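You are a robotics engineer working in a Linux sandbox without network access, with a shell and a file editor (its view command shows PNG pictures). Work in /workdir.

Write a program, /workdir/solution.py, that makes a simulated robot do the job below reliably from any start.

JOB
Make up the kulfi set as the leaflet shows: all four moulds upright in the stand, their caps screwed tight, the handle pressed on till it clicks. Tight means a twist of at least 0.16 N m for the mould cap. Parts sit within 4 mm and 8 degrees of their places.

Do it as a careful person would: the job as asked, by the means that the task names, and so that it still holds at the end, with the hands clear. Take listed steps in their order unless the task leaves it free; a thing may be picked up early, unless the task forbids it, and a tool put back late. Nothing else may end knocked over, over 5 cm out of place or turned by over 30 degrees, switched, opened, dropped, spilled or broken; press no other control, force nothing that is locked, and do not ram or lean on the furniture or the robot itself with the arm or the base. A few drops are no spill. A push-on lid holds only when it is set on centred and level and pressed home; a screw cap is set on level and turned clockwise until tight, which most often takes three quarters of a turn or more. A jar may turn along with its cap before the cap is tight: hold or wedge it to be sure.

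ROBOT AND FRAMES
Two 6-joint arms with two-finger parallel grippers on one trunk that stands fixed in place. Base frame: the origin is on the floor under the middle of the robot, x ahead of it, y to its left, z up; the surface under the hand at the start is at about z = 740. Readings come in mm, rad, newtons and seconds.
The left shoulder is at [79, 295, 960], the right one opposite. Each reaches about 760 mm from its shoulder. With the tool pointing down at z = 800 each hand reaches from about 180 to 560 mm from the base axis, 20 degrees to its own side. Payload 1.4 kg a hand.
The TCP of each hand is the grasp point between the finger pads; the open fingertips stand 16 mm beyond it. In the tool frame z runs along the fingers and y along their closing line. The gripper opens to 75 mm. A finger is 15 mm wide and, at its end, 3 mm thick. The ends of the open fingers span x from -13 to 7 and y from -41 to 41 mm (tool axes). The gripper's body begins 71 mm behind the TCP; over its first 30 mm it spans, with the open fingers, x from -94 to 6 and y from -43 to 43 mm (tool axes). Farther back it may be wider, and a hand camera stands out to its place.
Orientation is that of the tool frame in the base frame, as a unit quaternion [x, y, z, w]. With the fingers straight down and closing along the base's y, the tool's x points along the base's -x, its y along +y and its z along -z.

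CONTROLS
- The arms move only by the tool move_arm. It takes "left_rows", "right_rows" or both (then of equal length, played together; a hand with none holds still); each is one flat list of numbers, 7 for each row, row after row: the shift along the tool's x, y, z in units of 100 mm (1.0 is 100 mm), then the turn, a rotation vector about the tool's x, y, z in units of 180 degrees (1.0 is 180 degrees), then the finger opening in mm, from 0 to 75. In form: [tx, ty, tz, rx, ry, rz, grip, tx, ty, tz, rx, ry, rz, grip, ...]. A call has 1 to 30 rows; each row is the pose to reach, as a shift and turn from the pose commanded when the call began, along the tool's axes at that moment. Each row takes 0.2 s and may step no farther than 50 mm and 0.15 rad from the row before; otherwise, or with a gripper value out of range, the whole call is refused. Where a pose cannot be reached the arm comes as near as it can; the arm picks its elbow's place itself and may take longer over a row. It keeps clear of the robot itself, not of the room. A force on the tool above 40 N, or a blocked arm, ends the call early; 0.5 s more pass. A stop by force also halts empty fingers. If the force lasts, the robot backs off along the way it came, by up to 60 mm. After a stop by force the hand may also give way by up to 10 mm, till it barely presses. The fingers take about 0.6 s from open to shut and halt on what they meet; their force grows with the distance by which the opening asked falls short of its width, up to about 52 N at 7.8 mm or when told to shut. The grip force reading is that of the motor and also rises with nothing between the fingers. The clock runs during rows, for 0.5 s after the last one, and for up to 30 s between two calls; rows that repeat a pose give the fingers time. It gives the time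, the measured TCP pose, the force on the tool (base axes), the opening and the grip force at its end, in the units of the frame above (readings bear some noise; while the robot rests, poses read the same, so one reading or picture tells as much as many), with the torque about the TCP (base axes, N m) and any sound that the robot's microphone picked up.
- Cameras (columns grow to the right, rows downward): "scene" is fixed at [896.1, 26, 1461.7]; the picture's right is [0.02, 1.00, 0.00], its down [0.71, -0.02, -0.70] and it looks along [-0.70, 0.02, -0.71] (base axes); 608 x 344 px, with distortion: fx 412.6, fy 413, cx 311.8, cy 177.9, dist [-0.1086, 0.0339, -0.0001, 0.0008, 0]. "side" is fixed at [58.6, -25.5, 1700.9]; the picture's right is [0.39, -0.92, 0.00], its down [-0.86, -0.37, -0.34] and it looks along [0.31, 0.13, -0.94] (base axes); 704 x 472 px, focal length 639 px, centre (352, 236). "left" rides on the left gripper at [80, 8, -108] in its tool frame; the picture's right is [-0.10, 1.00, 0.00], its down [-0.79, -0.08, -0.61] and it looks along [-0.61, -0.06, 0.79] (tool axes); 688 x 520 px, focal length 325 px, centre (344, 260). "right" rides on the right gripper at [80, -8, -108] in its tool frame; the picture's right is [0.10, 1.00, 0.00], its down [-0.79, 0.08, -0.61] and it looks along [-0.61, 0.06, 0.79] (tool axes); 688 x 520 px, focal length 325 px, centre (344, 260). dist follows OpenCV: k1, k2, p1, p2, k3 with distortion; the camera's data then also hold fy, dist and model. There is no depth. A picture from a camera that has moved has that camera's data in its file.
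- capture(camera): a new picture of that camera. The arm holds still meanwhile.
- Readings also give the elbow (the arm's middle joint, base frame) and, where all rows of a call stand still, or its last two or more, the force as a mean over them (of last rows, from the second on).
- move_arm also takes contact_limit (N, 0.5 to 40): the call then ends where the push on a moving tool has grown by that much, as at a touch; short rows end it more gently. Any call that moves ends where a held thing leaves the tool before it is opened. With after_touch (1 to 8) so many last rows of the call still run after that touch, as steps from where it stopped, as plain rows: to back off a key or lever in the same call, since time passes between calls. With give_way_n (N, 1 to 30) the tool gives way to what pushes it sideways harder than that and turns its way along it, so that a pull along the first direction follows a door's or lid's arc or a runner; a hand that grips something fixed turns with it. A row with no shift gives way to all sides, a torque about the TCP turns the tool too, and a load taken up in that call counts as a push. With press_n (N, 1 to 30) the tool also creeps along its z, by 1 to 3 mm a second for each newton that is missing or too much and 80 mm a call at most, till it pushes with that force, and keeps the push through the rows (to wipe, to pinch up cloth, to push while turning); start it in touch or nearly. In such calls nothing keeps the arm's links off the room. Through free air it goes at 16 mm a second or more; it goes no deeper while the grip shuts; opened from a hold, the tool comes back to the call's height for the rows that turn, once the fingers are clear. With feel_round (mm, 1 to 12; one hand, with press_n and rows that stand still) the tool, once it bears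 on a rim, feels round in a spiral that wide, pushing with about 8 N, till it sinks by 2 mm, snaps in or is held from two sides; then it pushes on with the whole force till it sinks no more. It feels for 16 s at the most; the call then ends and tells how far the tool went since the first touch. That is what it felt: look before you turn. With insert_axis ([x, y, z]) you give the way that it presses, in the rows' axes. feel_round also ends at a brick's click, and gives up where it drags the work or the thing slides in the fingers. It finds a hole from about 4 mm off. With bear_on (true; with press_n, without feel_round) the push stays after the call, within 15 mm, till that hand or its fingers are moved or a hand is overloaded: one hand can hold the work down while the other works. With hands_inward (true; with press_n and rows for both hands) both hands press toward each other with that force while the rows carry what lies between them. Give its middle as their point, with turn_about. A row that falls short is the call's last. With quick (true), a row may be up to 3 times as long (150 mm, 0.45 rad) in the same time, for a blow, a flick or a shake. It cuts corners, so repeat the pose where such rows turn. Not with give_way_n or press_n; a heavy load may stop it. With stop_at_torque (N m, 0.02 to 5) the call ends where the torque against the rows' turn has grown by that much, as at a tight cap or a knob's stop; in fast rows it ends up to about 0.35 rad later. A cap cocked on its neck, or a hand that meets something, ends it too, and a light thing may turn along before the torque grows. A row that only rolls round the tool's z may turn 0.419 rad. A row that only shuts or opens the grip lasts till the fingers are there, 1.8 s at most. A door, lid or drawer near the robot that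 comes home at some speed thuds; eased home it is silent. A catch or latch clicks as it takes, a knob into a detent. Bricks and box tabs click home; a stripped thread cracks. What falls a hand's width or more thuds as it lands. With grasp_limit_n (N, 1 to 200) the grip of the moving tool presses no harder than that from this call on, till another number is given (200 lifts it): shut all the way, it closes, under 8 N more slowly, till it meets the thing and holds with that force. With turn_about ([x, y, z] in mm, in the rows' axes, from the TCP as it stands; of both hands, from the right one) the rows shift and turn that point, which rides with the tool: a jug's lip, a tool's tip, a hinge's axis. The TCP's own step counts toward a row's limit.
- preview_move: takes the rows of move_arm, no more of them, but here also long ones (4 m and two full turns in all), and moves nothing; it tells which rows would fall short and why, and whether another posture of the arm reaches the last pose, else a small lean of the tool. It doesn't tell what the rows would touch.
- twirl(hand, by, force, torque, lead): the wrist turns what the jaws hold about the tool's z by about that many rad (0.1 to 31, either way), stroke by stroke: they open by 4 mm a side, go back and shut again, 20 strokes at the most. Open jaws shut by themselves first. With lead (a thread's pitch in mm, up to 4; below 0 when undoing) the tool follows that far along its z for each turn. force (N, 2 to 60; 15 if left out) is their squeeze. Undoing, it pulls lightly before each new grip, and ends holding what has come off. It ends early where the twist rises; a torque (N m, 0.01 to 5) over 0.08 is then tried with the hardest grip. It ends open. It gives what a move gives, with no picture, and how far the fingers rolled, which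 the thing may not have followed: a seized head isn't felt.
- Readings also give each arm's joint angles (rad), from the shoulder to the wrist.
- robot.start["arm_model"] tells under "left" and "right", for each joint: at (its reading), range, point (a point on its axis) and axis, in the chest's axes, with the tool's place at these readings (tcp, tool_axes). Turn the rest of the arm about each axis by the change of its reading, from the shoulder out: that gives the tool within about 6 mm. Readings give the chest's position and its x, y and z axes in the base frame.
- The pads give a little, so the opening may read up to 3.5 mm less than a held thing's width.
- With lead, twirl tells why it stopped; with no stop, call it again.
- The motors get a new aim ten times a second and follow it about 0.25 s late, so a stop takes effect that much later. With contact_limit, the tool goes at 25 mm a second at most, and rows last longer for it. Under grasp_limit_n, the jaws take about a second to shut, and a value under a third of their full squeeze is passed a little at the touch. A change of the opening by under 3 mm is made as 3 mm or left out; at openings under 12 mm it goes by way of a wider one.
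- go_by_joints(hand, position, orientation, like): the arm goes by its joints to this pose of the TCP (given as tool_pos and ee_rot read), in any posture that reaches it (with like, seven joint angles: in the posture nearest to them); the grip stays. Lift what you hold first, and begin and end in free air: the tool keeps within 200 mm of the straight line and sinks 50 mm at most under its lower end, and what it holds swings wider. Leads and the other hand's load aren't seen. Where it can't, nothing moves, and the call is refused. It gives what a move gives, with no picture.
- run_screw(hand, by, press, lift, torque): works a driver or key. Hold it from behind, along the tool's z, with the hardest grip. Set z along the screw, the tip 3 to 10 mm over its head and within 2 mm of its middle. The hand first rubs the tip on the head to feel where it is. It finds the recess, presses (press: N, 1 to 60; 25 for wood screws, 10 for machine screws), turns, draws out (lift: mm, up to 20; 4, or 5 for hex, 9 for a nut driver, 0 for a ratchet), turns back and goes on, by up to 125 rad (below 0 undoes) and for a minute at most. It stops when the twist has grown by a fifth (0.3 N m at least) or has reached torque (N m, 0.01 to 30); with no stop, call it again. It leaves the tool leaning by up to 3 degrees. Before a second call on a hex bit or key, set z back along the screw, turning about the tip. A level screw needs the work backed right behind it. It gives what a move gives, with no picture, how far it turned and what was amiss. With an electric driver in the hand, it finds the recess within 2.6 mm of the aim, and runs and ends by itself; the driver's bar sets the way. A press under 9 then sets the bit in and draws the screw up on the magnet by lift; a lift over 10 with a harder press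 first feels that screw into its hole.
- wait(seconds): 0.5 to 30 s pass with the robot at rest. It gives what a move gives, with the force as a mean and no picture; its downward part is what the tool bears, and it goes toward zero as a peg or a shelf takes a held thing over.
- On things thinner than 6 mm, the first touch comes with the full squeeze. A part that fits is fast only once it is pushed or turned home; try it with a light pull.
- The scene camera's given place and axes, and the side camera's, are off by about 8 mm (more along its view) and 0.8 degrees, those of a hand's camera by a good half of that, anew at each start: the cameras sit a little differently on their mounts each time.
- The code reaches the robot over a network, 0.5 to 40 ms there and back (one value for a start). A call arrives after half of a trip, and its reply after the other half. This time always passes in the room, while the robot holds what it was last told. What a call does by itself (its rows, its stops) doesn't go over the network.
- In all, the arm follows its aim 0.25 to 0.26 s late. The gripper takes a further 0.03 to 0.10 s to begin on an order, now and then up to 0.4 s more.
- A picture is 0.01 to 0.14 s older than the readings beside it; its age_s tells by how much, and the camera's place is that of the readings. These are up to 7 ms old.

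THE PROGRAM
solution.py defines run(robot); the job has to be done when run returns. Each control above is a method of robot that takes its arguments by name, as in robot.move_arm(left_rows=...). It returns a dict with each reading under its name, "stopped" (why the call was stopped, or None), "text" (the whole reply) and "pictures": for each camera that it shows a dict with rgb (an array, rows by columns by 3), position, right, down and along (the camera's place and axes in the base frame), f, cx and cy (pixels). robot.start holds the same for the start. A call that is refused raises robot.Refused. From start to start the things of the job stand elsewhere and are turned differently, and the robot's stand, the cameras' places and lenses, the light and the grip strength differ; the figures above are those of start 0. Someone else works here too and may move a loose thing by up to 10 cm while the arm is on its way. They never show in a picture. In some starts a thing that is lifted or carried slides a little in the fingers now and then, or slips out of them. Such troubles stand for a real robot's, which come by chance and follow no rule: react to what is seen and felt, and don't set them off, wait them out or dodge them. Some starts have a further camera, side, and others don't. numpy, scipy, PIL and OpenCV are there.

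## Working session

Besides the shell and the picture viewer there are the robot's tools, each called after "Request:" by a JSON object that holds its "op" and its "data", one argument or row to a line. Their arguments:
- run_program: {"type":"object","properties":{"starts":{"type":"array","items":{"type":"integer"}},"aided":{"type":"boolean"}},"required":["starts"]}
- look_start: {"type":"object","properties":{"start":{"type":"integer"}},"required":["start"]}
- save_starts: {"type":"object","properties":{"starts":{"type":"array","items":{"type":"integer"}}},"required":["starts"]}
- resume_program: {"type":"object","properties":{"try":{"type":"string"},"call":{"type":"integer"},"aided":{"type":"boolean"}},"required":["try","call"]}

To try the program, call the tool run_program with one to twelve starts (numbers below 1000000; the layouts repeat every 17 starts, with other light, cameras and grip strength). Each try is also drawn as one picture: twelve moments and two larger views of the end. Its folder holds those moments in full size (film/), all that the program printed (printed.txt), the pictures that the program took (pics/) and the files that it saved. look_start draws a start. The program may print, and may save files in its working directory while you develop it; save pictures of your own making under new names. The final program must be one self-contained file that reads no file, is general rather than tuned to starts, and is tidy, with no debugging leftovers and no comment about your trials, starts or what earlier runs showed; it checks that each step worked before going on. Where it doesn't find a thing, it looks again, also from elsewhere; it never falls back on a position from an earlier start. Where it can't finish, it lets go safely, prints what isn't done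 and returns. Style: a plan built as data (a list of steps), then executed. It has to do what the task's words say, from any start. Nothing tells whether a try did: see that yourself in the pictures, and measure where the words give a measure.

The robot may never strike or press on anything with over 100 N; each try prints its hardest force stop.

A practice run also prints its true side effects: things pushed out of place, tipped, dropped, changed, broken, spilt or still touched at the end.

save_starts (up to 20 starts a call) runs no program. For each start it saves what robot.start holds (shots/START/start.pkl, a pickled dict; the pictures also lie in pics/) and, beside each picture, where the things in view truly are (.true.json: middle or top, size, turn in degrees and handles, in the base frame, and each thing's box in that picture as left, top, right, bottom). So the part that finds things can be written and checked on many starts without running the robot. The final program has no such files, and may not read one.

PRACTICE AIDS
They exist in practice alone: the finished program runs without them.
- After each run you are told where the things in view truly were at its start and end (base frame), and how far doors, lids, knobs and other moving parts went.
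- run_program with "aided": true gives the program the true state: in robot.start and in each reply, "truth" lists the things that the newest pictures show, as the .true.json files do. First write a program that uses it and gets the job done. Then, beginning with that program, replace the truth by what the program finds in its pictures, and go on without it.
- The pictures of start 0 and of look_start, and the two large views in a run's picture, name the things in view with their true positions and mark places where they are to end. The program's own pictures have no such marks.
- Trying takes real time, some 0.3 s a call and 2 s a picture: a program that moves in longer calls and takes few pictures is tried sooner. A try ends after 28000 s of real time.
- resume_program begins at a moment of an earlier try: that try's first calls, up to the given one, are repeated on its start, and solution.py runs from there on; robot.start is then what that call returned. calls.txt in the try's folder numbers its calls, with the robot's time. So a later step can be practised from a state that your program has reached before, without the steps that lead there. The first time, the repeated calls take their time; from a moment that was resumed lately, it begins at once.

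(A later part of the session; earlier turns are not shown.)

```bash
cd /workdir && ls -la . src dev runs && cat src/build.sh && cat src/10_math.py src/20_shapes.py
```

```text
.:
total 68
drwxr-xr-x  8 agent agent  4096 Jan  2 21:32 .
drwxr-xr-x 22 root  root   4096 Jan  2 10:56 ..
drwxr-xr-x  2 agent agent  4096 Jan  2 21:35 dev
drwxr-xr-x  2 agent agent  4096 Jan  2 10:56 pics
drwxr-xr-x  9 agent agent  4096 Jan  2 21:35 runs
drwxr-xr-x 19 agent agent  4096 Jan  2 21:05 shots
-rw-r--r--  1 agent agent 30701 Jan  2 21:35 solution.py
drwxr-xr-x  2 agent agent  4096 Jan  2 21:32 src
drwxr-xr-x  3 agent agent  4096 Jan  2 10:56 start0

dev:
total 228
drwxr-xr-x 2 agent agent   4096 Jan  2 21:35 .
drwxr-xr-x 8 agent agent   4096 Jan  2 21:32 ..
-rw-r--r-- 1 agent agent   4204 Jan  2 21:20 ba.py
-rw-r--r-- 1 agent agent   1416 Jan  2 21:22 ba2.py
-rw-r--r-- 1 agent agent   1989 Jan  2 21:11 base0.py
-rw-r--r-- 1 agent agent    718 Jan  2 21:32 cal0.py
-rw-r--r-- 1 agent agent 113140 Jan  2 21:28 cal1.pkl
-rw-r--r-- 1 agent agent    817 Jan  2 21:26 cal1.py
-rw-r--r-- 1 agent agent   2080 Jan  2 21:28 cal2.py
-rw-r--r-- 1 agent agent   1270 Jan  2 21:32 dbg.py
-rw-r--r-- 1 agent agent   1249 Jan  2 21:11 e1.py
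-rw-r--r-- 1 agent agent   1017 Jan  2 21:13 e2.py
-rw-r--r-- 1 agent agent    845 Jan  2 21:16 e3.py
-rw-r--r-- 1 agent agent    971 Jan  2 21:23 e4.py
-rw-r--r-- 1 agent agent   1719 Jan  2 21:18 fing.py
-rw-r--r-- 1 agent agent    748 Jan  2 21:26 geo.json
-rw-r--r-- 1 agent agent   3315 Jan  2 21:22 geo.py
-rw-r--r-- 1 agent agent   2020 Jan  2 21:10 kin.py
-rw-r--r-- 1 agent agent    916 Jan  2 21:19 lib.py
-rwxr-xr-x 1 agent agent     89 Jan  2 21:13 mk.sh
-rw-r--r-- 1 agent agent    771 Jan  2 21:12 mont.py
-rw-r--r-- 1 agent agent   2989 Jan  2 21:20 mounts.pkl
-rw-r--r-- 1 agent agent   2160 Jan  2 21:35 p1.py
-rw-r--r-- 1 agent agent    681 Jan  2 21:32 precal.py
-rw-r--r-- 1 agent agent    769 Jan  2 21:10 reach.py
-rw-r--r-- 1 agent agent    959 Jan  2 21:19 t1.py
-rw-r--r-- 1 agent agent   8913 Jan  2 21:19 vis.py

runs:
total 36
drwxr-xr-x 9 agent agent 4096 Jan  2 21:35 .
drwxr-xr-x 8 agent agent 4096 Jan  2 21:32 ..
drwxr-xr-x 3 agent agent 4096 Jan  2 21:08 002_start2
drwxr-xr-x 4 agent agent 4096 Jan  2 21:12 003_start0
drwxr-xr-x 4 agent agent 4096 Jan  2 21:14 004_start0
drwxr-xr-x 4 agent agent 4096 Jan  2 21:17 005_start2
drwxr-xr-x 4 agent agent 4096 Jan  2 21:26 006_start0
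drwxr-xr-x 4 agent agent 4096 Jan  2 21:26 006_start13
drwxr-xr-x 4 agent agent 4096 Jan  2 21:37 007_start0

src:
total 48
drwxr-xr-x 2 agent agent 4096 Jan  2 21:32 .
drwxr-xr-x 8 agent agent 4096 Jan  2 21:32 ..
-rw-r--r-- 1 agent agent 5073 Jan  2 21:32 10_math.py
-rw-r--r-- 1 agent agent 6453 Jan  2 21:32 20_shapes.py
-rw-r--r-- 1 agent agent 8327 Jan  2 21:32 30_vision.py
-rw-r--r-- 1 agent agent 6700 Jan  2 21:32 40_arm.py
-rwxr-xr-x 1 agent agent   65 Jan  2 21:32 build.sh
#!/bin/bash
cd /workdir/src; cat [0-9]*.py "$@" > ../solution.py
"""Make up the kulfi set: moulds into the stand, caps screwed tight, handle pressed on.

The arms first calibrate themselves against the kit board with their own cameras. Every
part is then found by fitting its shape to pictures, just before it is touched, and every
step is checked afterwards. Lengths are in mm, angles in rad, poses are 4 x 4 matrices.
"""
import cv2
import numpy as np
from scipy.optimize import least_squares
from scipy.spatial import ConvexHull
from scipy.spatial.transform import Rotation

# ---------------------------------------------------------------- geometry

UP = np.array([0.0, 0.0, 1.0])
DOWN = np.diag([-1.0, 1.0, -1.0])
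DEG = np.pi / 180
norm = np.linalg.norm


def unit(v):
    v = np.asarray(v, float)
    return v / (norm(v, axis=-1, keepdims=True) + 1e-12)


def rx(a):
    c, s = np.cos(a), np.sin(a)
    return np.array([[1, 0, 0], [0, c, -s], [0, s, c]])


def ry(a):
    c, s = np.cos(a), np.sin(a)
    return np.array([[c, 0, s], [0, 1, 0], [-s, 0, c]])


def rz(a):
    c, s = np.cos(a), np.sin(a)
    return np.array([[c, -s, 0], [s, c, 0], [0, 0, 1]])


def rotation(vector):
    return cv2.Rodrigues(np.array(vector, float))[0]


def rotvec(R):
    return Rotation.from_matrix(R).as_rotvec()


def pose(R, p):
    T = np.eye(4)
    T[:3, :3], T[:3, 3] = R, p
    return T


def shift(*p):
    return pose(np.eye(3), np.ravel(p))


def inv(T):
    return pose(T[:3, :3].T, -T[:3, :3].T @ T[:3, 3])


def apply(T, p):
    return np.asarray(p, float) @ T[:3, :3].T + T[:3, 3]


def twist(v):
    return pose(rotation(v[3:6]), v[:3])


def untwist(T):
    return np.r_[T[:3, 3], rotvec(T[:3, :3])]


def angle(a, b):
    return np.arccos(np.clip(unit(a) @ unit(b), -1, 1))


def swing(a, b):
    """The shortest rotation that takes direction a to direction b."""
    return rotation(unit(np.cross(a, b)) * angle(a, b))


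def nudge(T, v, about=(0, 0, 0)):
    """T shifted by v[:3] and turned by v[3:6] about a point of its own, in base axes."""
    pivot = apply(T, about)
    return pose(rotation(v[3:6]), pivot + v[:3]) @ shift(-pivot) @ T


def ramp(x, zero, one):
    return np.clip((x - zero) / (one - zero), 0, 1)


# ---------------------------------------------------------------- kinematics of an arm

SIDES = {"left": 1.0, "right": -1.0}
UPPER_ARM, FOREARM, FOREARM_BEND, WRIST = 264.0, 252.24, 0.2402, 73.9
WRIST_TO_TCP = np.array([43.6, 0.0, 166.6])
JOINT_MIN = np.array([-2.583, -1.536, 0.035, -1.536, 0.035, -2.059])
JOINT_MAX = np.array([3.019, 2.059, 3.054, 1.536, 3.107, 2.059])


def arm_base(side):
    return np.array([60.0, 300.0 * side, 960.0])


def forward(side, q):
    """Tool pose, the points shoulder / elbow / forearm end / wrist, and the wrist's axes."""
    yaw = rz(-side * q[0])
    shoulder = arm_base(side) + 20 * yaw[:, 0]
    elbow = shoulder + UPPER_ARM * yaw @ ry(q[1])[:, 2]
    forearm = elbow + FOREARM * yaw @ ry(q[1] + q[2] - FOREARM_BEND)[:, 2]
    pitch = yaw @ ry(q[1] + q[2] + q[3])
    wrist = forearm + WRIST * pitch[:, 2]
    R = pitch @ rx(-side * (q[4] - np.pi / 2)) @ rz(-side * q[5])
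    return pose(R, wrist + R @ WRIST_TO_TCP), np.array([shoulder, elbow, forearm, wrist]), pitch


def inverse(side, T):
    """Joint angles for a tool pose, and the room left to the nearest limit (< 0: no reach)."""
    R = T[:3, :3]
    w = T[:3, 3] - R @ WRIST_TO_TCP - arm_base(side)
    yaw = np.arctan2(w[1], w[0])
    M = rz(-yaw) @ R
    lean = np.arcsin(np.clip(M[1, 2], -1, 1))
    pitch = np.arctan2(M[0, 2], M[2, 2]) % (2 * np.pi)
    roll = (ry(pitch) @ rx(-lean)).T @ M
    out, up = np.hypot(w[0], w[1]) - 20 - WRIST * np.sin(pitch), w[2] - WRIST * np.cos(pitch)
    span = np.hypot(out, up)
    bend = np.arccos(np.clip((span**2 - UPPER_ARM**2 - FOREARM**2) / (2 * UPPER_ARM * FOREARM), -1, 1))
    q1 = np.arctan2(out, up) - np.arctan2(FOREARM * np.sin(bend), UPPER_ARM + FOREARM * np.cos(bend))
    q2 = bend + FOREARM_BEND
    q = np.array([-side * yaw, q1, q2, pitch - q1 - q2, np.pi / 2 + side * lean,
                  -side * np.arctan2(roll[1, 0], roll[0, 0])])
    return q, min((q - JOINT_MIN).min(), (JOINT_MAX - q).min(), (UPPER_ARM + FOREARM - span) / 100)


# An arm's errors: its base (6), its joints' zeros (6), its tool (6), the sag of two wrist joints (2).
ERROR_MEAN = np.r_[np.zeros(18), 0.008, 0.008]
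ERROR_SPREAD = np.r_[15, 15, 8, [0.015] * 3, [0.01] * 3, 0.05, 0.05, 0.04, [3.0] * 3, [0.01] * 3, 0.004, 0.004]


def true_tool(side, q, error):
    """Where the tool truly is when the joints read q."""
    T, (_, _, forearm, wrist), pitch = forward(side, q)
    hand, middle = apply(T, (-40, 0, -100)), (forearm + wrist) / 2
    lever = lambda arm, axis: (axis[1] * arm[0] - axis[0] * arm[1]) * 0.0098
    sag = np.zeros(6)
    sag[3] = error[18] * lever(0.9 * (hand - forearm) + 0.6 * (middle - forearm), pitch[:, 1])
    sag[4] = error[19] * lever(0.9 * (hand - wrist), -side * pitch[:, 0])
    base = nudge(shift(arm_base(side)), error[:6]) @ shift(-arm_base(side))
    return base @ forward(side, q + error[6:12] + sag)[0] @ twist(error[12:18])


# ---------------------------------------------------------------- shapes

NOTHING, GREEN, ORANGE, RED, STEEL, DARK, WHITE = range(7)
BLOCK_EDGES = [(i + a, (i + b) % 4 + c) for i in range(4) for a, b, c in ((0, 1, 0), (4, 1, 4), (0, 0, 4))]


def box(low, high, turn=0.0):
    quad = [(low[0], low[1]), (high[0], low[1]), (high[0], high[1]), (low[0], high[1])]
    return np.array([(x, y, z) for z in (low[2], high[2]) for x, y in quad], float) @ rz(turn).T


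class Shape:
    """A body of one colour: profiles (r, z) turned about upright axes, and convex blocks."""

    def __init__(self, colour, lathes=(), blocks=()):
        self.colour = colour
        self.cones = np.array([(*at, *a, *b) for at, profile in lathes
                               for a, b in zip(profile, profile[1:])], float).reshape(-1, 6)
        self.planes = [ConvexHull(block).equations for block in blocks]
        points, steps, flanks = [], [], []
        for at, profile in lathes:
            for r, z in sorted(set(profile)):
                if r > 0:
                    a = np.linspace(0, 2 * np.pi, int(np.clip(r * 2.2, 16, 110)), endpoint=False)
                    points.append(np.c_[np.cos(a), np.sin(a), 0 * a] * r + (*at, z))
                    steps.append(np.c_[-np.sin(a), np.cos(a), 0 * a] * 2 * np.pi * r / len(a))
        for block in blocks:
            for i, j in BLOCK_EDGES:
                edge = block[j] - block[i]
                n = int(np.clip(norm(edge) / 2.5, 2, 70))
                points.append(block[i] + (np.arange(n)[:, None] + 0.5) / n * edge)
                steps.append(np.tile(edge / n, (n, 1)))
        for x, y, r0, z0, r1, z1 in self.cones:
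            n = int(abs(z1 - z0) / 2.5)
            flanks += [(x, y, r0 + s * (r1 - r0), z0 + s * (z1 - z0), (r1 - r0) / (z1 - z0), abs(z1 - z0) / n, side)
                       for s in (np.arange(n) + 0.5) / max(n, 1) for side in (1, -1)]
        self.points, self.steps = np.vstack(points), np.vstack(steps)
        self.flanks = np.array(flanks).reshape(-1, 7)
        low, high = self.points.min(0), self.points.max(0)
        self.centre, self.radius = (low + high) / 2, norm(high - low) / 2 + 1

    def outline(self, eye):
        """Points on all edges and on the flanks as seen from eye, each with a step along its line."""
        x, y, r, z, slope, dz, side = self.flanks.T
        ex, ey = eye[0] - x, eye[1] - y
        graze = np.clip((r + slope * (eye[2] - z)) / (np.hypot(ex, ey) + 1e-9), -1, 1)
        a = np.arctan2(ey, ex) + side * np.arccos(graze)
        c, s = np.cos(a), np.sin(a)
        return (np.vstack([self.points, np.c_[x + r * c, y + r * s, z]]),
                np.vstack([self.steps, np.c_[slope * c * dz, slope * s * dz, dz]]))

    def depth(self, eye, rays):
        """How far each ray from eye goes before it meets the body."""
        result = np.full(len(rays), np.inf)
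        to_centre = self.centre - eye
        near = np.flatnonzero(to_centre @ to_centre - (rays @ to_centre) ** 2 < self.radius**2)
        d, best = rays[near], result[near]
        with np.errstate(all="ignore"):
            if len(self.cones):
                x, y, r0, z0, r1, z1 = self.cones.T
                height = np.where(abs(z1 - z0) < 0.02, 0.02, z1 - z0)
                slope = (r1 - r0) / height
                ex, ey, er = eye[0] - x, eye[1] - y, r0 + slope * (eye[2] - z0)
                dx, dy, dz = d[:, :1], d[:, 1:2], d[:, 2:]
                a, b = dx * dx + dy * dy - (slope * dz) ** 2, ex * dx + ey * dy - er * slope * dz
                root = np.sqrt(b * b - a * (ex * ex + ey * ey - er * er))
                for t in ((-b - root) / a, (-b + root) / a):
                    s = (eye[2] + t * dz - z0) / height
                    best = np.minimum(best, np.where((s >= 0) & (s <= 1) & (t > 0), t, np.inf).min(1))
            for planes in self.planes:
                rate = d @ planes[:, :3].T
                t = -(planes[:, :3] @ eye + planes[:, 3]) / rate
                enter, leave = np.where(rate < 0, t, -np.inf).max(1), np.where(rate > 0, t, np.inf).min(1)
                best = np.minimum(best, np.where((enter < leave) & (enter > 0), enter, np.inf))
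        result[near] = best
        return result


TABLE_Z, BOARD_Z = 740.0, 752.0
BOARD_HALF = np.array([150.0, 320.0])
RING_TURNS = np.array([45, 135, 225, 315]) * DEG
RINGS = [(54 * np.cos(a), 54 * np.sin(a)) for a in RING_TURNS]
CUP_FLOOR, RING_TOP, PEG_TOP = 3.0, 43.6, 54.0
MOULD_LENGTH, CAP_HEIGHT, HANDLE_LENGTH = 96.5, 16.0, 97.4
MOULD_PROFILE = [(0, 0), (10.8, 0), (20.6, 80.7), (20.6, 84.5), (19.6, 85), (19.6, MOULD_LENGTH), (0, MOULD_LENGTH)]
CAP_PROFILE = [(0, 0.5), (24.1, 0.5), (24.1, 15.1), (23.6, 15.6), (0, 15.6)]
HANDLE_PROFILE = [(0, 0), (9, 0), (9, 12.6), (6.2, 19.5), (6.2, 71.9), (13.2, 78.4), (13.2, 92),
                  (9.4, HANDLE_LENGTH), (0, HANDLE_LENGTH)]

BOARD = Shape(GREEN, blocks=[box((-147.8, -317.8, -1), (147.8, 317.8, -0.5))])
STAND = Shape(
    ORANGE,
    [((0, 0), [(80.2, 1.8), (80.2, 2.8), (0, 2.8)]),
     ((0, 0), [(9.3, 2.8), (9.3, RING_TOP), (4, RING_TOP), (4, PEG_TOP), (0, PEG_TOP)])]
    + [(at, [(16.25, 39), (21.8, 39), (21.8, RING_TOP), (16.25, RING_TOP), (16.25, 39)]) for at in RINGS],
    [block for a in RING_TURNS
     for block in (box((5, -2.7, 39), (33, 2.7, RING_TOP), a), box((72.1, -3.8, 2.8), (75, 3.8, 39), a))])
MOULD = Shape(STEEL, [((0, 0), MOULD_PROFILE)])
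CAP = Shape(RED, [((0, 0), CAP_PROFILE)])
HANDLE = Shape(ORANGE, [((0, 0), HANDLE_PROFILE)])

# A finger's cross-sections along the tool: z, back edge x, inner face y, outer face y.
FINGER_FRONT = 4.9
FINGER_SECTIONS = [(14, -7.5, -0.3, 2.2), (-12.5, -31.3, 0.7, 7.05), (-46, -66.5, 4.5, 21.2), (-62, -90, 4.5, 26)]


def finger(side, first, last):
    quads = [[(FINGER_FRONT, side * inner, z), (FINGER_FRONT, side * outer, z),
              (back, side * outer, z), (back, side * inner, z)] for z, back, inner, outer in FINGER_SECTIONS]
    return Shape(DARK, blocks=[np.array(quads[i] + quads[i + 1]) for i in range(first, last)])


FINGERS = {side: (finger(side, 0, 2), finger(side, 2, 3)) for side in (1, -1)}
GRIPPER_BODY = Shape(DARK, blocks=[box((-92, -70, -130), (6, 70, -56))])


def gripper_parts(tool, opening, weight=0):
    parts = [(GRIPPER_BODY, tool, 0)]
    for side, (tip, root) in FINGERS.items():
        at = tool @ shift(0, side * opening / 2, 0)
        parts += [(tip, at, weight), (root, at, 0)]
    return parts
```

```bash
cd /workdir && cat src/30_vision.py src/40_arm.py
```

```text
# ---------------------------------------------------------------- pictures

class Picture:
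    """One picture, free of distortion and colour cast, with a map for each colour of the kit."""

    def __init__(self, data, on_hand):
        self.focal = np.array([data["f"], data.get("fy", data["f"])])
        self.middle = np.array([data["cx"], data["cy"]]) - 0.5
        self.rgb = np.ascontiguousarray(data["rgb"])
        if data.get("dist") is not None:
            K = np.vstack([np.c_[np.diag(self.focal), self.middle], UP])
            self.rgb = cv2.undistort(self.rgb, K, np.array(data["dist"], float))
        axes = Rotation.from_matrix(np.c_[data["right"], data["down"], data["along"]]).as_matrix()
        self.camera = pose(axes, data["position"])
        self.own_parts = []
        image = cv2.GaussianBlur(self.rgb.astype(np.float32) / 255, (0, 0), 0.7)
        self.size = np.array(image.shape[1::-1])
        if on_hand:
            grey = np.median(image[450:505, 260:430].reshape(-1, 3), 0)
        else:
            top = image.max(2)
            grey = image[(top - image.min(2) < 0.3 * top) & (top > 0.12) & (top < 0.9)].mean(0)
        image *= grey.mean() / grey
        self.tones = np.sqrt(image)
        hue, sat, val = cv2.split(cv2.cvtColor(cv2.GaussianBlur(image, (0, 0), 0.6), cv2.COLOR_RGB2HSV))
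        hue = np.where(hue > 270, hue - 360, hue)
        green = ramp(hue, 75, 100) * ramp(hue, 195, 175) * ramp(sat, 0.08, 0.17) * ramp(val, 0.6, 0.45)
        orange = ramp(hue, 10, 17) * ramp(hue, 55, 45) * ramp(sat, 0.38, 0.56) * ramp(val, 0.08, 0.15)
        red = ramp(hue, 17, 10) * ramp(hue, -35, -22) * ramp(sat, 0.25, 0.4) * ramp(val, 0.06, 0.12)
        plain = np.clip(1 - green - orange - red, 0, 1)
        self.colours = [m.astype(np.float32) for m in (
            0 * hue, green, orange, red, plain * ramp(val, 0.1, 0.35), plain * ramp(val, 0.36, 0.26),
            ramp(val, 0.3, 0.8) * ramp(sat, 0.2, 0.08))]

    def project(self, points):
        return points[..., :2] / np.maximum(points[..., 2:], 1.0) * self.focal + self.middle

    def inside(self, pixels, margin=3):
        return ((pixels > margin) & (pixels < self.size - 1 - margin)).all(-1)

    @staticmethod
    def read(image, pixels):
        pixels = pixels.astype(np.float32)
        return cv2.remap(image, pixels[..., 0], pixels[..., 1], cv2.INTER_LINEAR, borderMode=cv2.BORDER_REPLICATE)

    def cast(self, scene, pixels):
        """Depth, index and colour of what a scene (in the camera's frame) shows at these pixels."""
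        rays = unit(np.c_[(pixels - self.middle) / self.focal, np.ones(len(pixels))])
        depths = np.array([shape.depth(inv(T)[:3, 3], rays @ T[:3, :3]) for shape, T, _ in scene]
                          + [np.full(len(rays), 1e4)])
        first = depths.argmin(0)
        return depths.min(0), first, np.array([shape.colour for shape, _, _ in scene] + [NOTHING])[first]

    def edges(self, scene, index):
        """The edge points of one body of the scene that ought to show, with the colours beside them."""
        shape, T, _ = scene[index]
        points, steps = shape.outline(inv(T)[:3, 3])
        seen = apply(T, points)
        pixels = self.project(seen)
        steps = self.project(apply(T, points + steps)) - pixels
        length = norm(steps, axis=1)
        keep = np.flatnonzero((seen[:, 2] > 15) & self.inside(pixels) & (length > 0.3))
        normals, far = unit(np.c_[-steps[keep, 1], steps[keep, 0]]), norm(seen[keep], axis=1)
        (da, ia, ca), (db, ib, cb) = (self.cast(scene, pixels[keep] + s * normals) for s in (-0.4, 0.4))
        shows = ((np.where(da < db, ia, ib) == index) & (abs(np.minimum(da, db) - far) < 7)
                 & (np.maximum(da, db) > far - 1.5) & ((ca != cb) | (abs(da - db) > 8)))
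        keep = keep[shows]
        return dict(points=points[keep], pixels=pixels[keep], normals=normals[shows], before=ca[shows],
                    after=cb[shows], share=np.minimum(length[keep] / 4, 1))

    def match(self, edges, span):
        """For each edge point: the offset along its normal of the best real edge, and how sure it is."""
        offsets = np.arange(-span - 3, span + 4.0)
        rows = np.arange(len(edges["pixels"]))
        at = edges["pixels"][:, None] + edges["normals"][:, None] * offsets[:, None]
        tones = self.read(self.tones, at)
        slope = norm(tones[:, 3:-1] - tones[:, 1:-3], axis=2)
        colours = np.array([self.read(m, at) for m in self.colours])
        behind, ahead = (colours[..., :-6] + colours[..., 1:-5]) / 2, (colours[..., 6:] + colours[..., 5:-1]) / 2
        a, b = edges["before"], edges["after"]
        change = (behind - ahead)[a, rows] + (ahead - behind)[b, rows]
        fits = np.where((a == b)[:, None], 0.5 * (behind * ahead)[a, rows], change / ((a > 0) * 1.0 + (b > 0))[:, None])
        low, mid, high = slope[:, :-2], slope[:, 1:-1], slope[:, 2:]
        score = (mid >= low) * (mid > high) * np.clip(fits, 0, 1) * mid / (mid + 0.04)
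        best = (score * np.exp(-0.7 * (offsets[3:-3] / span) ** 2)).argmax(1)
        low, mid, high, score = (m[rows, best] for m in (low, mid, high, score))
        fine = np.clip((low - high) / np.minimum(2 * (low - 2 * mid + high), -1e-6), -0.5, 0.5)
        return offsets[3:-3][best] + fine, np.where(score > 0.12, score, 0)


class Fit:
    """Fits parameters x so that the bodies' edges lie on the edges in the pictures.

    layout(x) gives for each picture a list of (shape, pose in the camera's frame, weight); bodies of
    weight 0 only hide others. x is drawn toward 0 with the given spread. found is the number of
    outline points that were met, share their part of those that ought to show.
    """

    def __init__(self, pictures, layout, spread, spans, start=None):
        spread = np.asarray(spread, float)
        self.x = np.zeros(len(spread)) if start is None else np.array(start, float)
        self.covariance, self.found, self.share = np.diag(spread**2), 0.0, 0.0
        for span in spans:
            self.lines = []
            for view, (picture, scene) in enumerate(zip(pictures, layout(self.x))):
                for index, (_, _, weight) in enumerate(scene):
                    edges = picture.edges(scene, index) if weight else None
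                    if edges and len(edges["share"]):
                        offset, score = picture.match(edges, span)
                        self.lines.append(dict(edges, view=view, index=index, score=score * weight,
                                               aim=(edges["pixels"] * edges["normals"]).sum(1) + offset))
            if not self.lines:
                return
            misses = lambda x: self.misses(pictures, layout(x))
            weights, miss = self.joined("score") * self.joined("share"), misses(self.x)
            J = np.array([(misses(self.x + d) - miss) * 1e3 for d in np.diag(spread * 1e-3)]).T
            step = np.zeros(len(spread))
            for scale in np.geomspace(max(span * 0.6, 1), max(span * 0.15, 0.7), 6):
                w = weights / (1 + ((miss + J @ step) / scale) ** 2) ** 2 / (2 * scale) ** 2
                H = J.T @ (J * w[:, None]) + np.eye(len(spread))
                step = -np.linalg.solve(H, J.T @ (w * miss) + self.x / spread)
            self.x = self.x + step * spread
        self.covariance = np.linalg.inv(H) * np.outer(spread, spread)
        self.met = (abs(misses(self.x)) < 1.5) & (weights > 0)
        outline = self.joined("share") * (self.joined("before") != self.joined("after"))
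        self.found = outline[self.met].sum()
        self.share = self.found / max(outline.sum(), 1)

    def joined(self, key):
        return np.concatenate([line[key] for line in self.lines])

    def misses(self, pictures, scenes):
        pixels = np.vstack([pictures[line["view"]].project(apply(scenes[line["view"]][line["index"]][1], line["points"]))
                            for line in self.lines])
        return (pixels * self.joined("normals")).sum(1) - self.joined("aim")


def in_view(picture, bodies, camera=None):
    """Bodies given in the base frame, as a scene for this picture, with the hand that took it."""
    to_camera = inv(picture.camera if camera is None else camera)
    return [(shape, to_camera @ T, weight) for shape, T, weight in bodies] + picture.own_parts


# ---------------------------------------------------------------- an arm and its camera

OPEN = 75.0
ROW_MM, ROW_RAD, MOST_ROWS = 40.0, 0.13, 28


class Failed(Exception):
    """A step did not work out."""


def camera_mount(side):
    axes = [[-0.0975 * side, -0.7869, -0.6093], [0.9952, -0.0773 * side, -0.0594 * side], [0, -0.6122, 0.7906]]
    return pose(Rotation.from_matrix(axes).as_matrix(), (79.5, 7.8 * side, -108.2))


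class Arm:
    """Moves one arm in true, calibrated poses and takes pictures with its camera."""

    def __init__(self, robot, name):
        self.robot, self.name, self.side = robot, name, SIDES[name]
        self.reply = robot.start
        self.error, self.sightings = ERROR_MEAN.copy(), []
        self.error_covariance = np.diag(ERROR_SPREAD**2)
        self.mount = camera_mount(self.side)
        self.command, self.grip = self.read_pose(), OPEN

    # readings
    def reading(self, key):
        return np.array(self.reply[f"{self.name}_{key}"], float)

    def joints(self):
        return self.reading("joint angles")[[0, 1, 3, 4, 5, 6]]

    def opening(self):
        return float(self.reading("grip_width"))

    def read_pose(self):
        return forward(self.side, self.joints())[0]

    def tool(self, q=None):
        return true_tool(self.side, self.joints() if q is None else q, self.error)

    def solve(self, T):
        """The joint readings at which the tool truly is at T, and the room left to the limits."""
        aim = T
        for _ in range(4):
            q, room = inverse(self.side, aim)
            aim = forward(self.side, q)[0] @ inv(self.tool(q)) @ T
        return inverse(self.side, aim)

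    # motion
    def call(self, control, **arguments):
        self.reply = getattr(self.robot, control)(**arguments)
        return self.reply

    def send(self, aims, **options):
        """Plays poses (as the joints read them) as rows. Tells whether they ran to their end."""
        for first in range(0, len(aims), MOST_ROWS):
            part = aims[first:first + MOST_ROWS]
            steps = [untwist(inv(self.command) @ T) for T in part]
            rows = [float(v) for s in steps for v in (*s[:3] / 100, *s[3:] / np.pi, self.grip)]
            self.call("move_arm", **{f"{self.name}_rows": rows}, **options)
            self.command = part[-1]
            if self.reply["stopped"] or "press_n" in options or "give_way_n" in options:
                self.command = self.read_pose()
            if self.reply["stopped"]:
                return False
        return True

    def rows_to(self, aims, mm=ROW_MM, rad=ROW_RAD):
        """Fills the way from the commanded pose through these poses with short enough rows."""
        rows, last = [], self.command
        for aim in aims:
            step = untwist(inv(last) @ aim)
            n = max(1, int(np.ceil(max(norm(step[:3]) / mm, norm(step[3:]) / rad))))
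            rows += [last @ twist(step * (i + 1) / n) for i in range(n)]
            last = aim
        return rows

    def aim_for(self, T):
        q, room = self.solve(T)
        if room < -0.02:
            raise Failed(f"the {self.name} arm cannot reach {T[:3, 3].round()}")
        return forward(self.side, q)[0]

    def line(self, *goals, mm=ROW_MM, rad=ROW_RAD, rest=0, **options):
        """Moves the tool in straight lines through true poses."""
        rows = self.rows_to([self.aim_for(T) for T in goals], mm, rad)
        return self.send(rows + rows[-1:] * rest, **options)

    def follow(self, path, rest=0):
        """Moves through joint postures, straight in joint space."""
        aims, last = [], self.joints()
        for q in path:
            n = int(np.ceil(abs(q - last).max() / 0.11)) or 1
            aims += [forward(self.side, last + (q - last) * (i + 1) / n)[0] for i in range(n)]
            last = q
        rows = self.rows_to(aims, 46, 0.145)
        if not self.send(rows + rows[-1:] * rest):
            raise Failed(f"the {self.name} arm was stopped: {self.reply['stopped']}")

    def settle(self, T, within=0.7, tries=6):
        """Works the soft joints' friction out, till the tool rests at T."""
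        for _ in range(tries):
            off = untwist(inv(self.tool()) @ T)
            if norm(off[:3]) < within and norm(off[3:]) < within * 0.7 * DEG:
                break
            rows = self.rows_to([self.command @ twist(off * 0.8)])
            self.send(rows + rows[-1:])

    def set_grip(self, opening, **options):
        self.grip = float(opening)
        self.send([self.command] * 3, **options)

    # camera
    def picture_from(self, data):
        picture = Picture(data, on_hand=True)
        picture.joints, picture.tool = self.joints(), self.tool()
        picture.camera = picture.tool @ self.mount
        picture.own_parts = gripper_parts(inv(self.mount), self.opening())
        return picture

    def look(self):
        return self.picture_from(self.robot.capture(camera=self.name)["pictures"][self.name])

    def fit_mount(self, pictures, opening):
        """Finds how the camera sits on the hand from the outline of the fingers."""
        nominal = camera_mount(self.side)
        layout = lambda x: [gripper_parts(inv(nominal @ twist(x)), opening, 1)] * len(pictures)
        fits = [Fit(pictures, layout, [3.5] * 3 + [0.003] * 3, (20, 12, 6, 3, 3), (0, dy, 0, 0, 0, 0)) for dy in (0, -4, 4)]
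        self.mount = nominal @ twist(max(fits, key=lambda f: f.found).x)

    def camera_doubt(self, q):
        """Covariance of the camera's pose at these joints, in its own frame."""
        base = inv(self.tool(q) @ self.mount)
        J = np.array([untwist(base @ true_tool(self.side, q, self.error + d) @ self.mount) * 100
                      for d in np.diag(ERROR_SPREAD / 100)]).T / ERROR_SPREAD
        return J @ self.error_covariance @ J.T + np.diag([0.7] * 3 + [0.002] * 3) ** 2

    def learn(self, q, camera, covariance):
        """Refits the arm's errors with one more measured pose of its camera."""
        floor = np.diag([0.4] * 3 + [0.0015] * 3) ** 2
        self.sightings.append((q, inv(camera), np.linalg.inv(np.linalg.cholesky(covariance + floor))))

        def misses(z):
            error = ERROR_MEAN + z * ERROR_SPREAD
            return np.concatenate([z] + [white @ untwist(seen @ true_tool(self.side, q, error) @ self.mount)
                                         for q, seen, white in self.sightings])

        result = least_squares(misses, (self.error - ERROR_MEAN) / ERROR_SPREAD, loss="soft_l1", f_scale=2.0, max_nfev=8)
        self.error = ERROR_MEAN + result.x * ERROR_SPREAD
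        self.error_covariance = np.linalg.inv(result.jac.T @ result.jac) * np.outer(ERROR_SPREAD, ERROR_SPREAD)
```

```bash
cd /workdir && cat dev/dbg.py dev/cal0.py dev/p1.py dev/mont.py; cat runs/007_start0/calls.txt; cat runs/007_start0/printed.txt
```

```text
# ---- dev only
import pickle, time
np.set_printoptions(suppress=True, precision=1, linewidth=200)
class Tap:
    """records all calls"""
    def __init__(s, robot): s._r=robot; s.start=robot.start; s.Refused=robot.Refused; s.log=[]; s.truth={}; s.note(robot.start)
    def note(s, r):
        for n in {o['name'] for o in r.get('truth') or []}: s.truth[n]=[o for o in r['truth'] if o['name']==n]
    def __getattr__(s, name):
        def f(**k):
            r=getattr(s._r,name)(**k); s.log.append((name,k,r)); s.note(r); return r
        return f
def extra(r):
    return [l for l in r['text'].split('\n') if not l.startswith(('left_','right_','t:','chest','left joints','right joints'))]
def show(a,tag=''):
    T=a.tool(); r=a.reply; h=a.name; e=a.read_pose()[:3,3]-a.command[:3,3]
    print(f'#{len(a.robot.log)}',tag,h,'t',r['t'],T[:3,3],'z',np.degrees(T[:2,2]),'lag',e,'F',r[h+'_ft_force'],'M',r[h+'_wrist_torque'],'g',r[h+'_grip_width'],r[h+'_grasp_force'],*extra(r))
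def tr(robot,name,near=None):
    L=robot.truth[name]
    if near is not None: L=[min(L,key=lambda o:norm(np.array(o['centre'])-near))]
    return [(o['centre'],o['yaw'],o['tilt']) for o in L]
def P(x,y,z,yaw=0,pitch=0,roll=0): return pose(rz(yaw*DEG)@ry(-pitch*DEG)@DOWN@rz(roll*DEG),[x,y,z])
CAL={'left': ([12.64531, -1.77285, -1.86098, 0.01286, -0.01705, -0.01355, 0.00571, 0.01223, 0.00635, 0.04533, 0.05234, -0.01958, 2.7454, 0.30341, 0.54265, 0.00112, 0.00542, 0.00104, 0.00783, 0.00785], [[-0.090689, -0.788991, -0.607675, 74.468784], [0.995838, -0.066309, -0.062523, 9.111253], [0.009036, -0.610816, 0.791721, -108.290849], [0.0, 0.0, 0.0, 1.0]]), 'right': ([13.37941, -5.61097, 4.19725, 0.00243, -0.00627, -0.00114, -0.0005, 0.02749, -0.01083, 0.06535, -0.00801, 0.0497, 3.37144, 0.48232, 2.79605, 0.00391, 0.00694, 0.00242, 0.00641, 0.01028], [[0.095316, -0.787243, -0.609231, 74.880666], [0.995447, 0.075905, 0.057657, -9.552411], [0.000853, -0.611953, 0.790894, -102.863772], [0.0, 0.0, 0.0, 1.0]])}
def go(a,T,grip=None):
    if grip is not None: a.grip=grip
    q,room=a.solve(T); assert room>0,(T,q); a.follow([q],rest=1)
def up(T,d): return shift(0,0,d)@T
def setup(robot):
    robot=Tap(robot); A={h:Arm(robot,h) for h in SIDES}
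    for h,a in A.items(): a.error=np.array(CAL[h][0]); a.mount=np.array(CAL[h][1])
    return robot,A['left'],A['right']
def mould_in(robot,L,c,ring,lean=20,yaw=-35):
    Mo=pose(ry(83*DEG),(c[0]+.7,c[1],768))@shift(0,0,-48.3)
    G=P(*apply(Mo,(0,0,82)),pitch=-lean)@shift(0,0,-6); rel=inv(G)@Mo
    go(L,up(G,120),62); L.line(G@shift(0,0,-30)); L.settle(G@shift(0,0,-30),1.5); L.line(G,mm=15); L.settle(G); show(L,'at grasp')
    L.set_grip(0,grasp_limit_n=30); show(L,'shut'); L.line(up(G,130)); L.look(); print(tr(robot,'kulfi mould',L.tool()[:3,3]),apply(L.tool()@rel,(0,0,48.3)))
    T=pose(rz(yaw*DEG),(*ring,755))@inv(rel)
    go(L,up(T,110)); L.line(up(T,50)); L.settle(up(T,50)); show(L,'over'); L.look(); print(tr(robot,'kulfi mould',L.tool()[:3,3]),apply(L.tool()@rel,(0,0,48.3)))
    L.line(up(T,14),mm=10); L.settle(up(T,14),tries=2); show(L,'half'); L.look()
    L.line(up(T,0),mm=5); show(L,'down'); L.look(); print(tr(robot,'kulfi mould',L.tool()[:3,3]))
    L.set_grip(58); L.line(T@shift(0,0,-50),up(T@shift(0,0,-50),100)); L.look(); print(tr(robot,'kulfi mould',np.r_[ring,800]),tr(robot,'kulfi stand'))
def run(robot):
    robot,L,R=setup(robot)
    go(R,P(264,-250,973))
    ring=(415-38.2,55-38.2)
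    mould_in(robot,L,(298,245),ring)
    go(L,P(300,330,960),75)
    R.look(); c=tr(robot,'mould cap',(289,-102,760))[0][0]
    G=P(c[0],c[1],770,yaw=30); go(R,up(G,120),68); R.line(up(G,30)); R.settle(up(G,30)); R.look(); print(tr(robot,'mould cap',G[:3,3])); R.line(G,mm=10); R.settle(G); show(R,'at cap')
    R.set_grip(0,grasp_limit_n=25); show(R,'shut'); R.line(up(G,130)); R.look(); print(tr(robot,'mould cap',R.tool()[:3,3]),R.tool()[:3,3])
    T=P(*ring,851.5+18+8,yaw=100); go(R,up(T,20)); R.line(T); R.settle(T); show(R,'over'); R.look(); print(tr(robot,'mould cap',R.tool()[:3,3]))
    robot.capture(camera='side'); robot.capture(camera='scene')
    pickle.dump(robot.log,open('log.pkl','wb'))
import sys
from PIL import Image, ImageDraw
def mont(files,cols=3,scale=1.0,out='/tmp/m1.png',crop=None):
    ims=[Image.open(f).convert('RGB') for f in files]
    if crop: ims=[i.crop(crop) for i in ims]
    ims=[i.resize((int(i.width*scale),int(i.height*scale)),Image.LANCZOS) for i in ims]
    w=max(i.width for i in ims); h=max(i.height for i in ims)
    W=Image.new('RGB',(w*cols,h*((len(ims)+cols-1)//cols)))
    for k,(i,f) in enumerate(zip(ims,files)):
        ImageDraw.Draw(i).text((3,3),f.split('/')[-1],fill=(255,255,0)); W.paste(i,((k%cols)*w,(k//cols)*h))
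    W.save(out)
if __name__=='__main__':
    a=sys.argv[1:]; crop=None
    if a[2].startswith('c='): crop=tuple(int(x) for x in a.pop(2)[2:].split(','))
    mont(a[2:],int(a[0]),float(a[1]),crop=crop)
1 2.0 s move_arm
2 3.5 s move_arm
3 4.6 s move_arm
4 5.6 s move_arm
5 6.5 s move_arm
6 7.4 s move_arm
7 8.3 s move_arm
8 9.3 s move_arm
9 10.2 s move_arm
10 11.1 s move_arm
11 12.2 s move_arm
12 14.1 s move_arm
13 15.4 s move_arm
14 15.4 s capture
15 19.4 s move_arm
16 20.4 s move_arm
17 21.3 s move_arm
18 22.2 s move_arm
19 22.2 s capture
20 23.6 s move_arm
21 24.5 s move_arm
22 24.6 s capture
23 25.7 s move_arm
24 25.7 s capture
25 27.1 s move_arm
26 28.6 s move_arm
27 28.6 s capture
28 32.0 s move_arm
29 32.0 s capture
30 33.8 s move_arm
31 34.9 s move_arm
32 35.8 s move_arm
33 36.8 s move_arm
34 37.7 s move_arm
35 38.6 s move_arm
36 38.6 s capture
37 39.8 s move_arm
38 40.7 s move_arm
39 41.7 s move_arm
40 42.6 s move_arm
41 44.5 s move_arm
42 45.9 s move_arm
43 45.9 s capture
44 48.6 s move_arm
45 49.4 s move_arm
46 50.3 s move_arm
47 51.2 s move_arm
48 52.1 s move_arm
49 53.1 s move_arm
50 54.0 s move_arm
51 54.9 s move_arm
52 54.9 s capture
53 55.0 s capture
54 55.0 s capture
#11 at grasp left t 12.2 [334.8 245.2 777.1] z [-19.6   0.1] lag [ 0.2  1.4 -0.4] F [0.9, -0.7, 1.9] M [0.08, 0.06, 0.03] g 61.9 0.2
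#12 shut left t 14.1 [334.9 243.8 777.5] z [-19.5   0.2] lag [ 0.3 -0.1  0.2] F [4.2, 0.5, -0.1] M [-0.02, -0.05, -0.06] g 40.7 30.8
[([297.0, 244.0, 894.0], -90.0, 84)] [299.2 244.4 894.1]
#18 over left t 22.2 [372.5  20.  889.1] z [ 41.8 -29.3] lag [ 0.4  0.8 -0.5] F [0.0, 0.0, 0.3] M [-0.01, 0.03, -0.03] g 40.7 31.1
[([376.0, 19.0, 850.0], -123.0, 1)] [376.8  17.  852.6]
#21 half left t 24.5 [372.7  20.2 853.4] z [ 41.9 -29.2] lag [-0.2  0.9 -0.5] F [0.2, 1.0, 1.0] M [0.01, 0.03, 0.01] g 40.7 31.2
#23 down left t 25.7 [372.7  19.2 842.6] z [ 41.9 -29.4] lag [ 0.3 -0.6  2.9] F [1.2, -0.4, 2.2] M [0.02, 0.01, -0.01] g 40.7 30.9
[([377.0, 17.0, 805.0], -123.0, 1)]
[([377.0, 17.0, 804.0], -123.0, 0)] [([415.0, 55.0, 779.0], -90.0, 0)]
[([289.0, -102.0, 760.0], 138.0, 0)]
#40 at cap right t 42.6 [ 289.4 -101.7  770.1] z [-0.1 -0.1] lag [-0.6 -0.6  0.6] F [-0.4, -0.7, 0.2] M [-0.01, -0.06, 0.0] g 68.0 0.0
#41 shut right t 44.5 [ 289.4 -101.7  770.1] z [-0.1 -0.1] lag [-0.6 -0.6  0.6] F [-1.0, -1.1, 0.0] M [-0.05, -0.02, 0.0] g 46.6 26.0
[([285.0, -106.0, 886.0], 138.0, 0)] [ 286.9 -102.8  896.9]
#51 over right t 54.9 [376.4  16.  876.3] z [-0.2 -0.1] lag [-1.6 -1.3 -4.2] F [-0.6, -0.4, -1.4] M [0.01, -0.06, -0.02] g 46.6 26.2
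[([379.0, 13.0, 868.0], -152.0, 0)]
```

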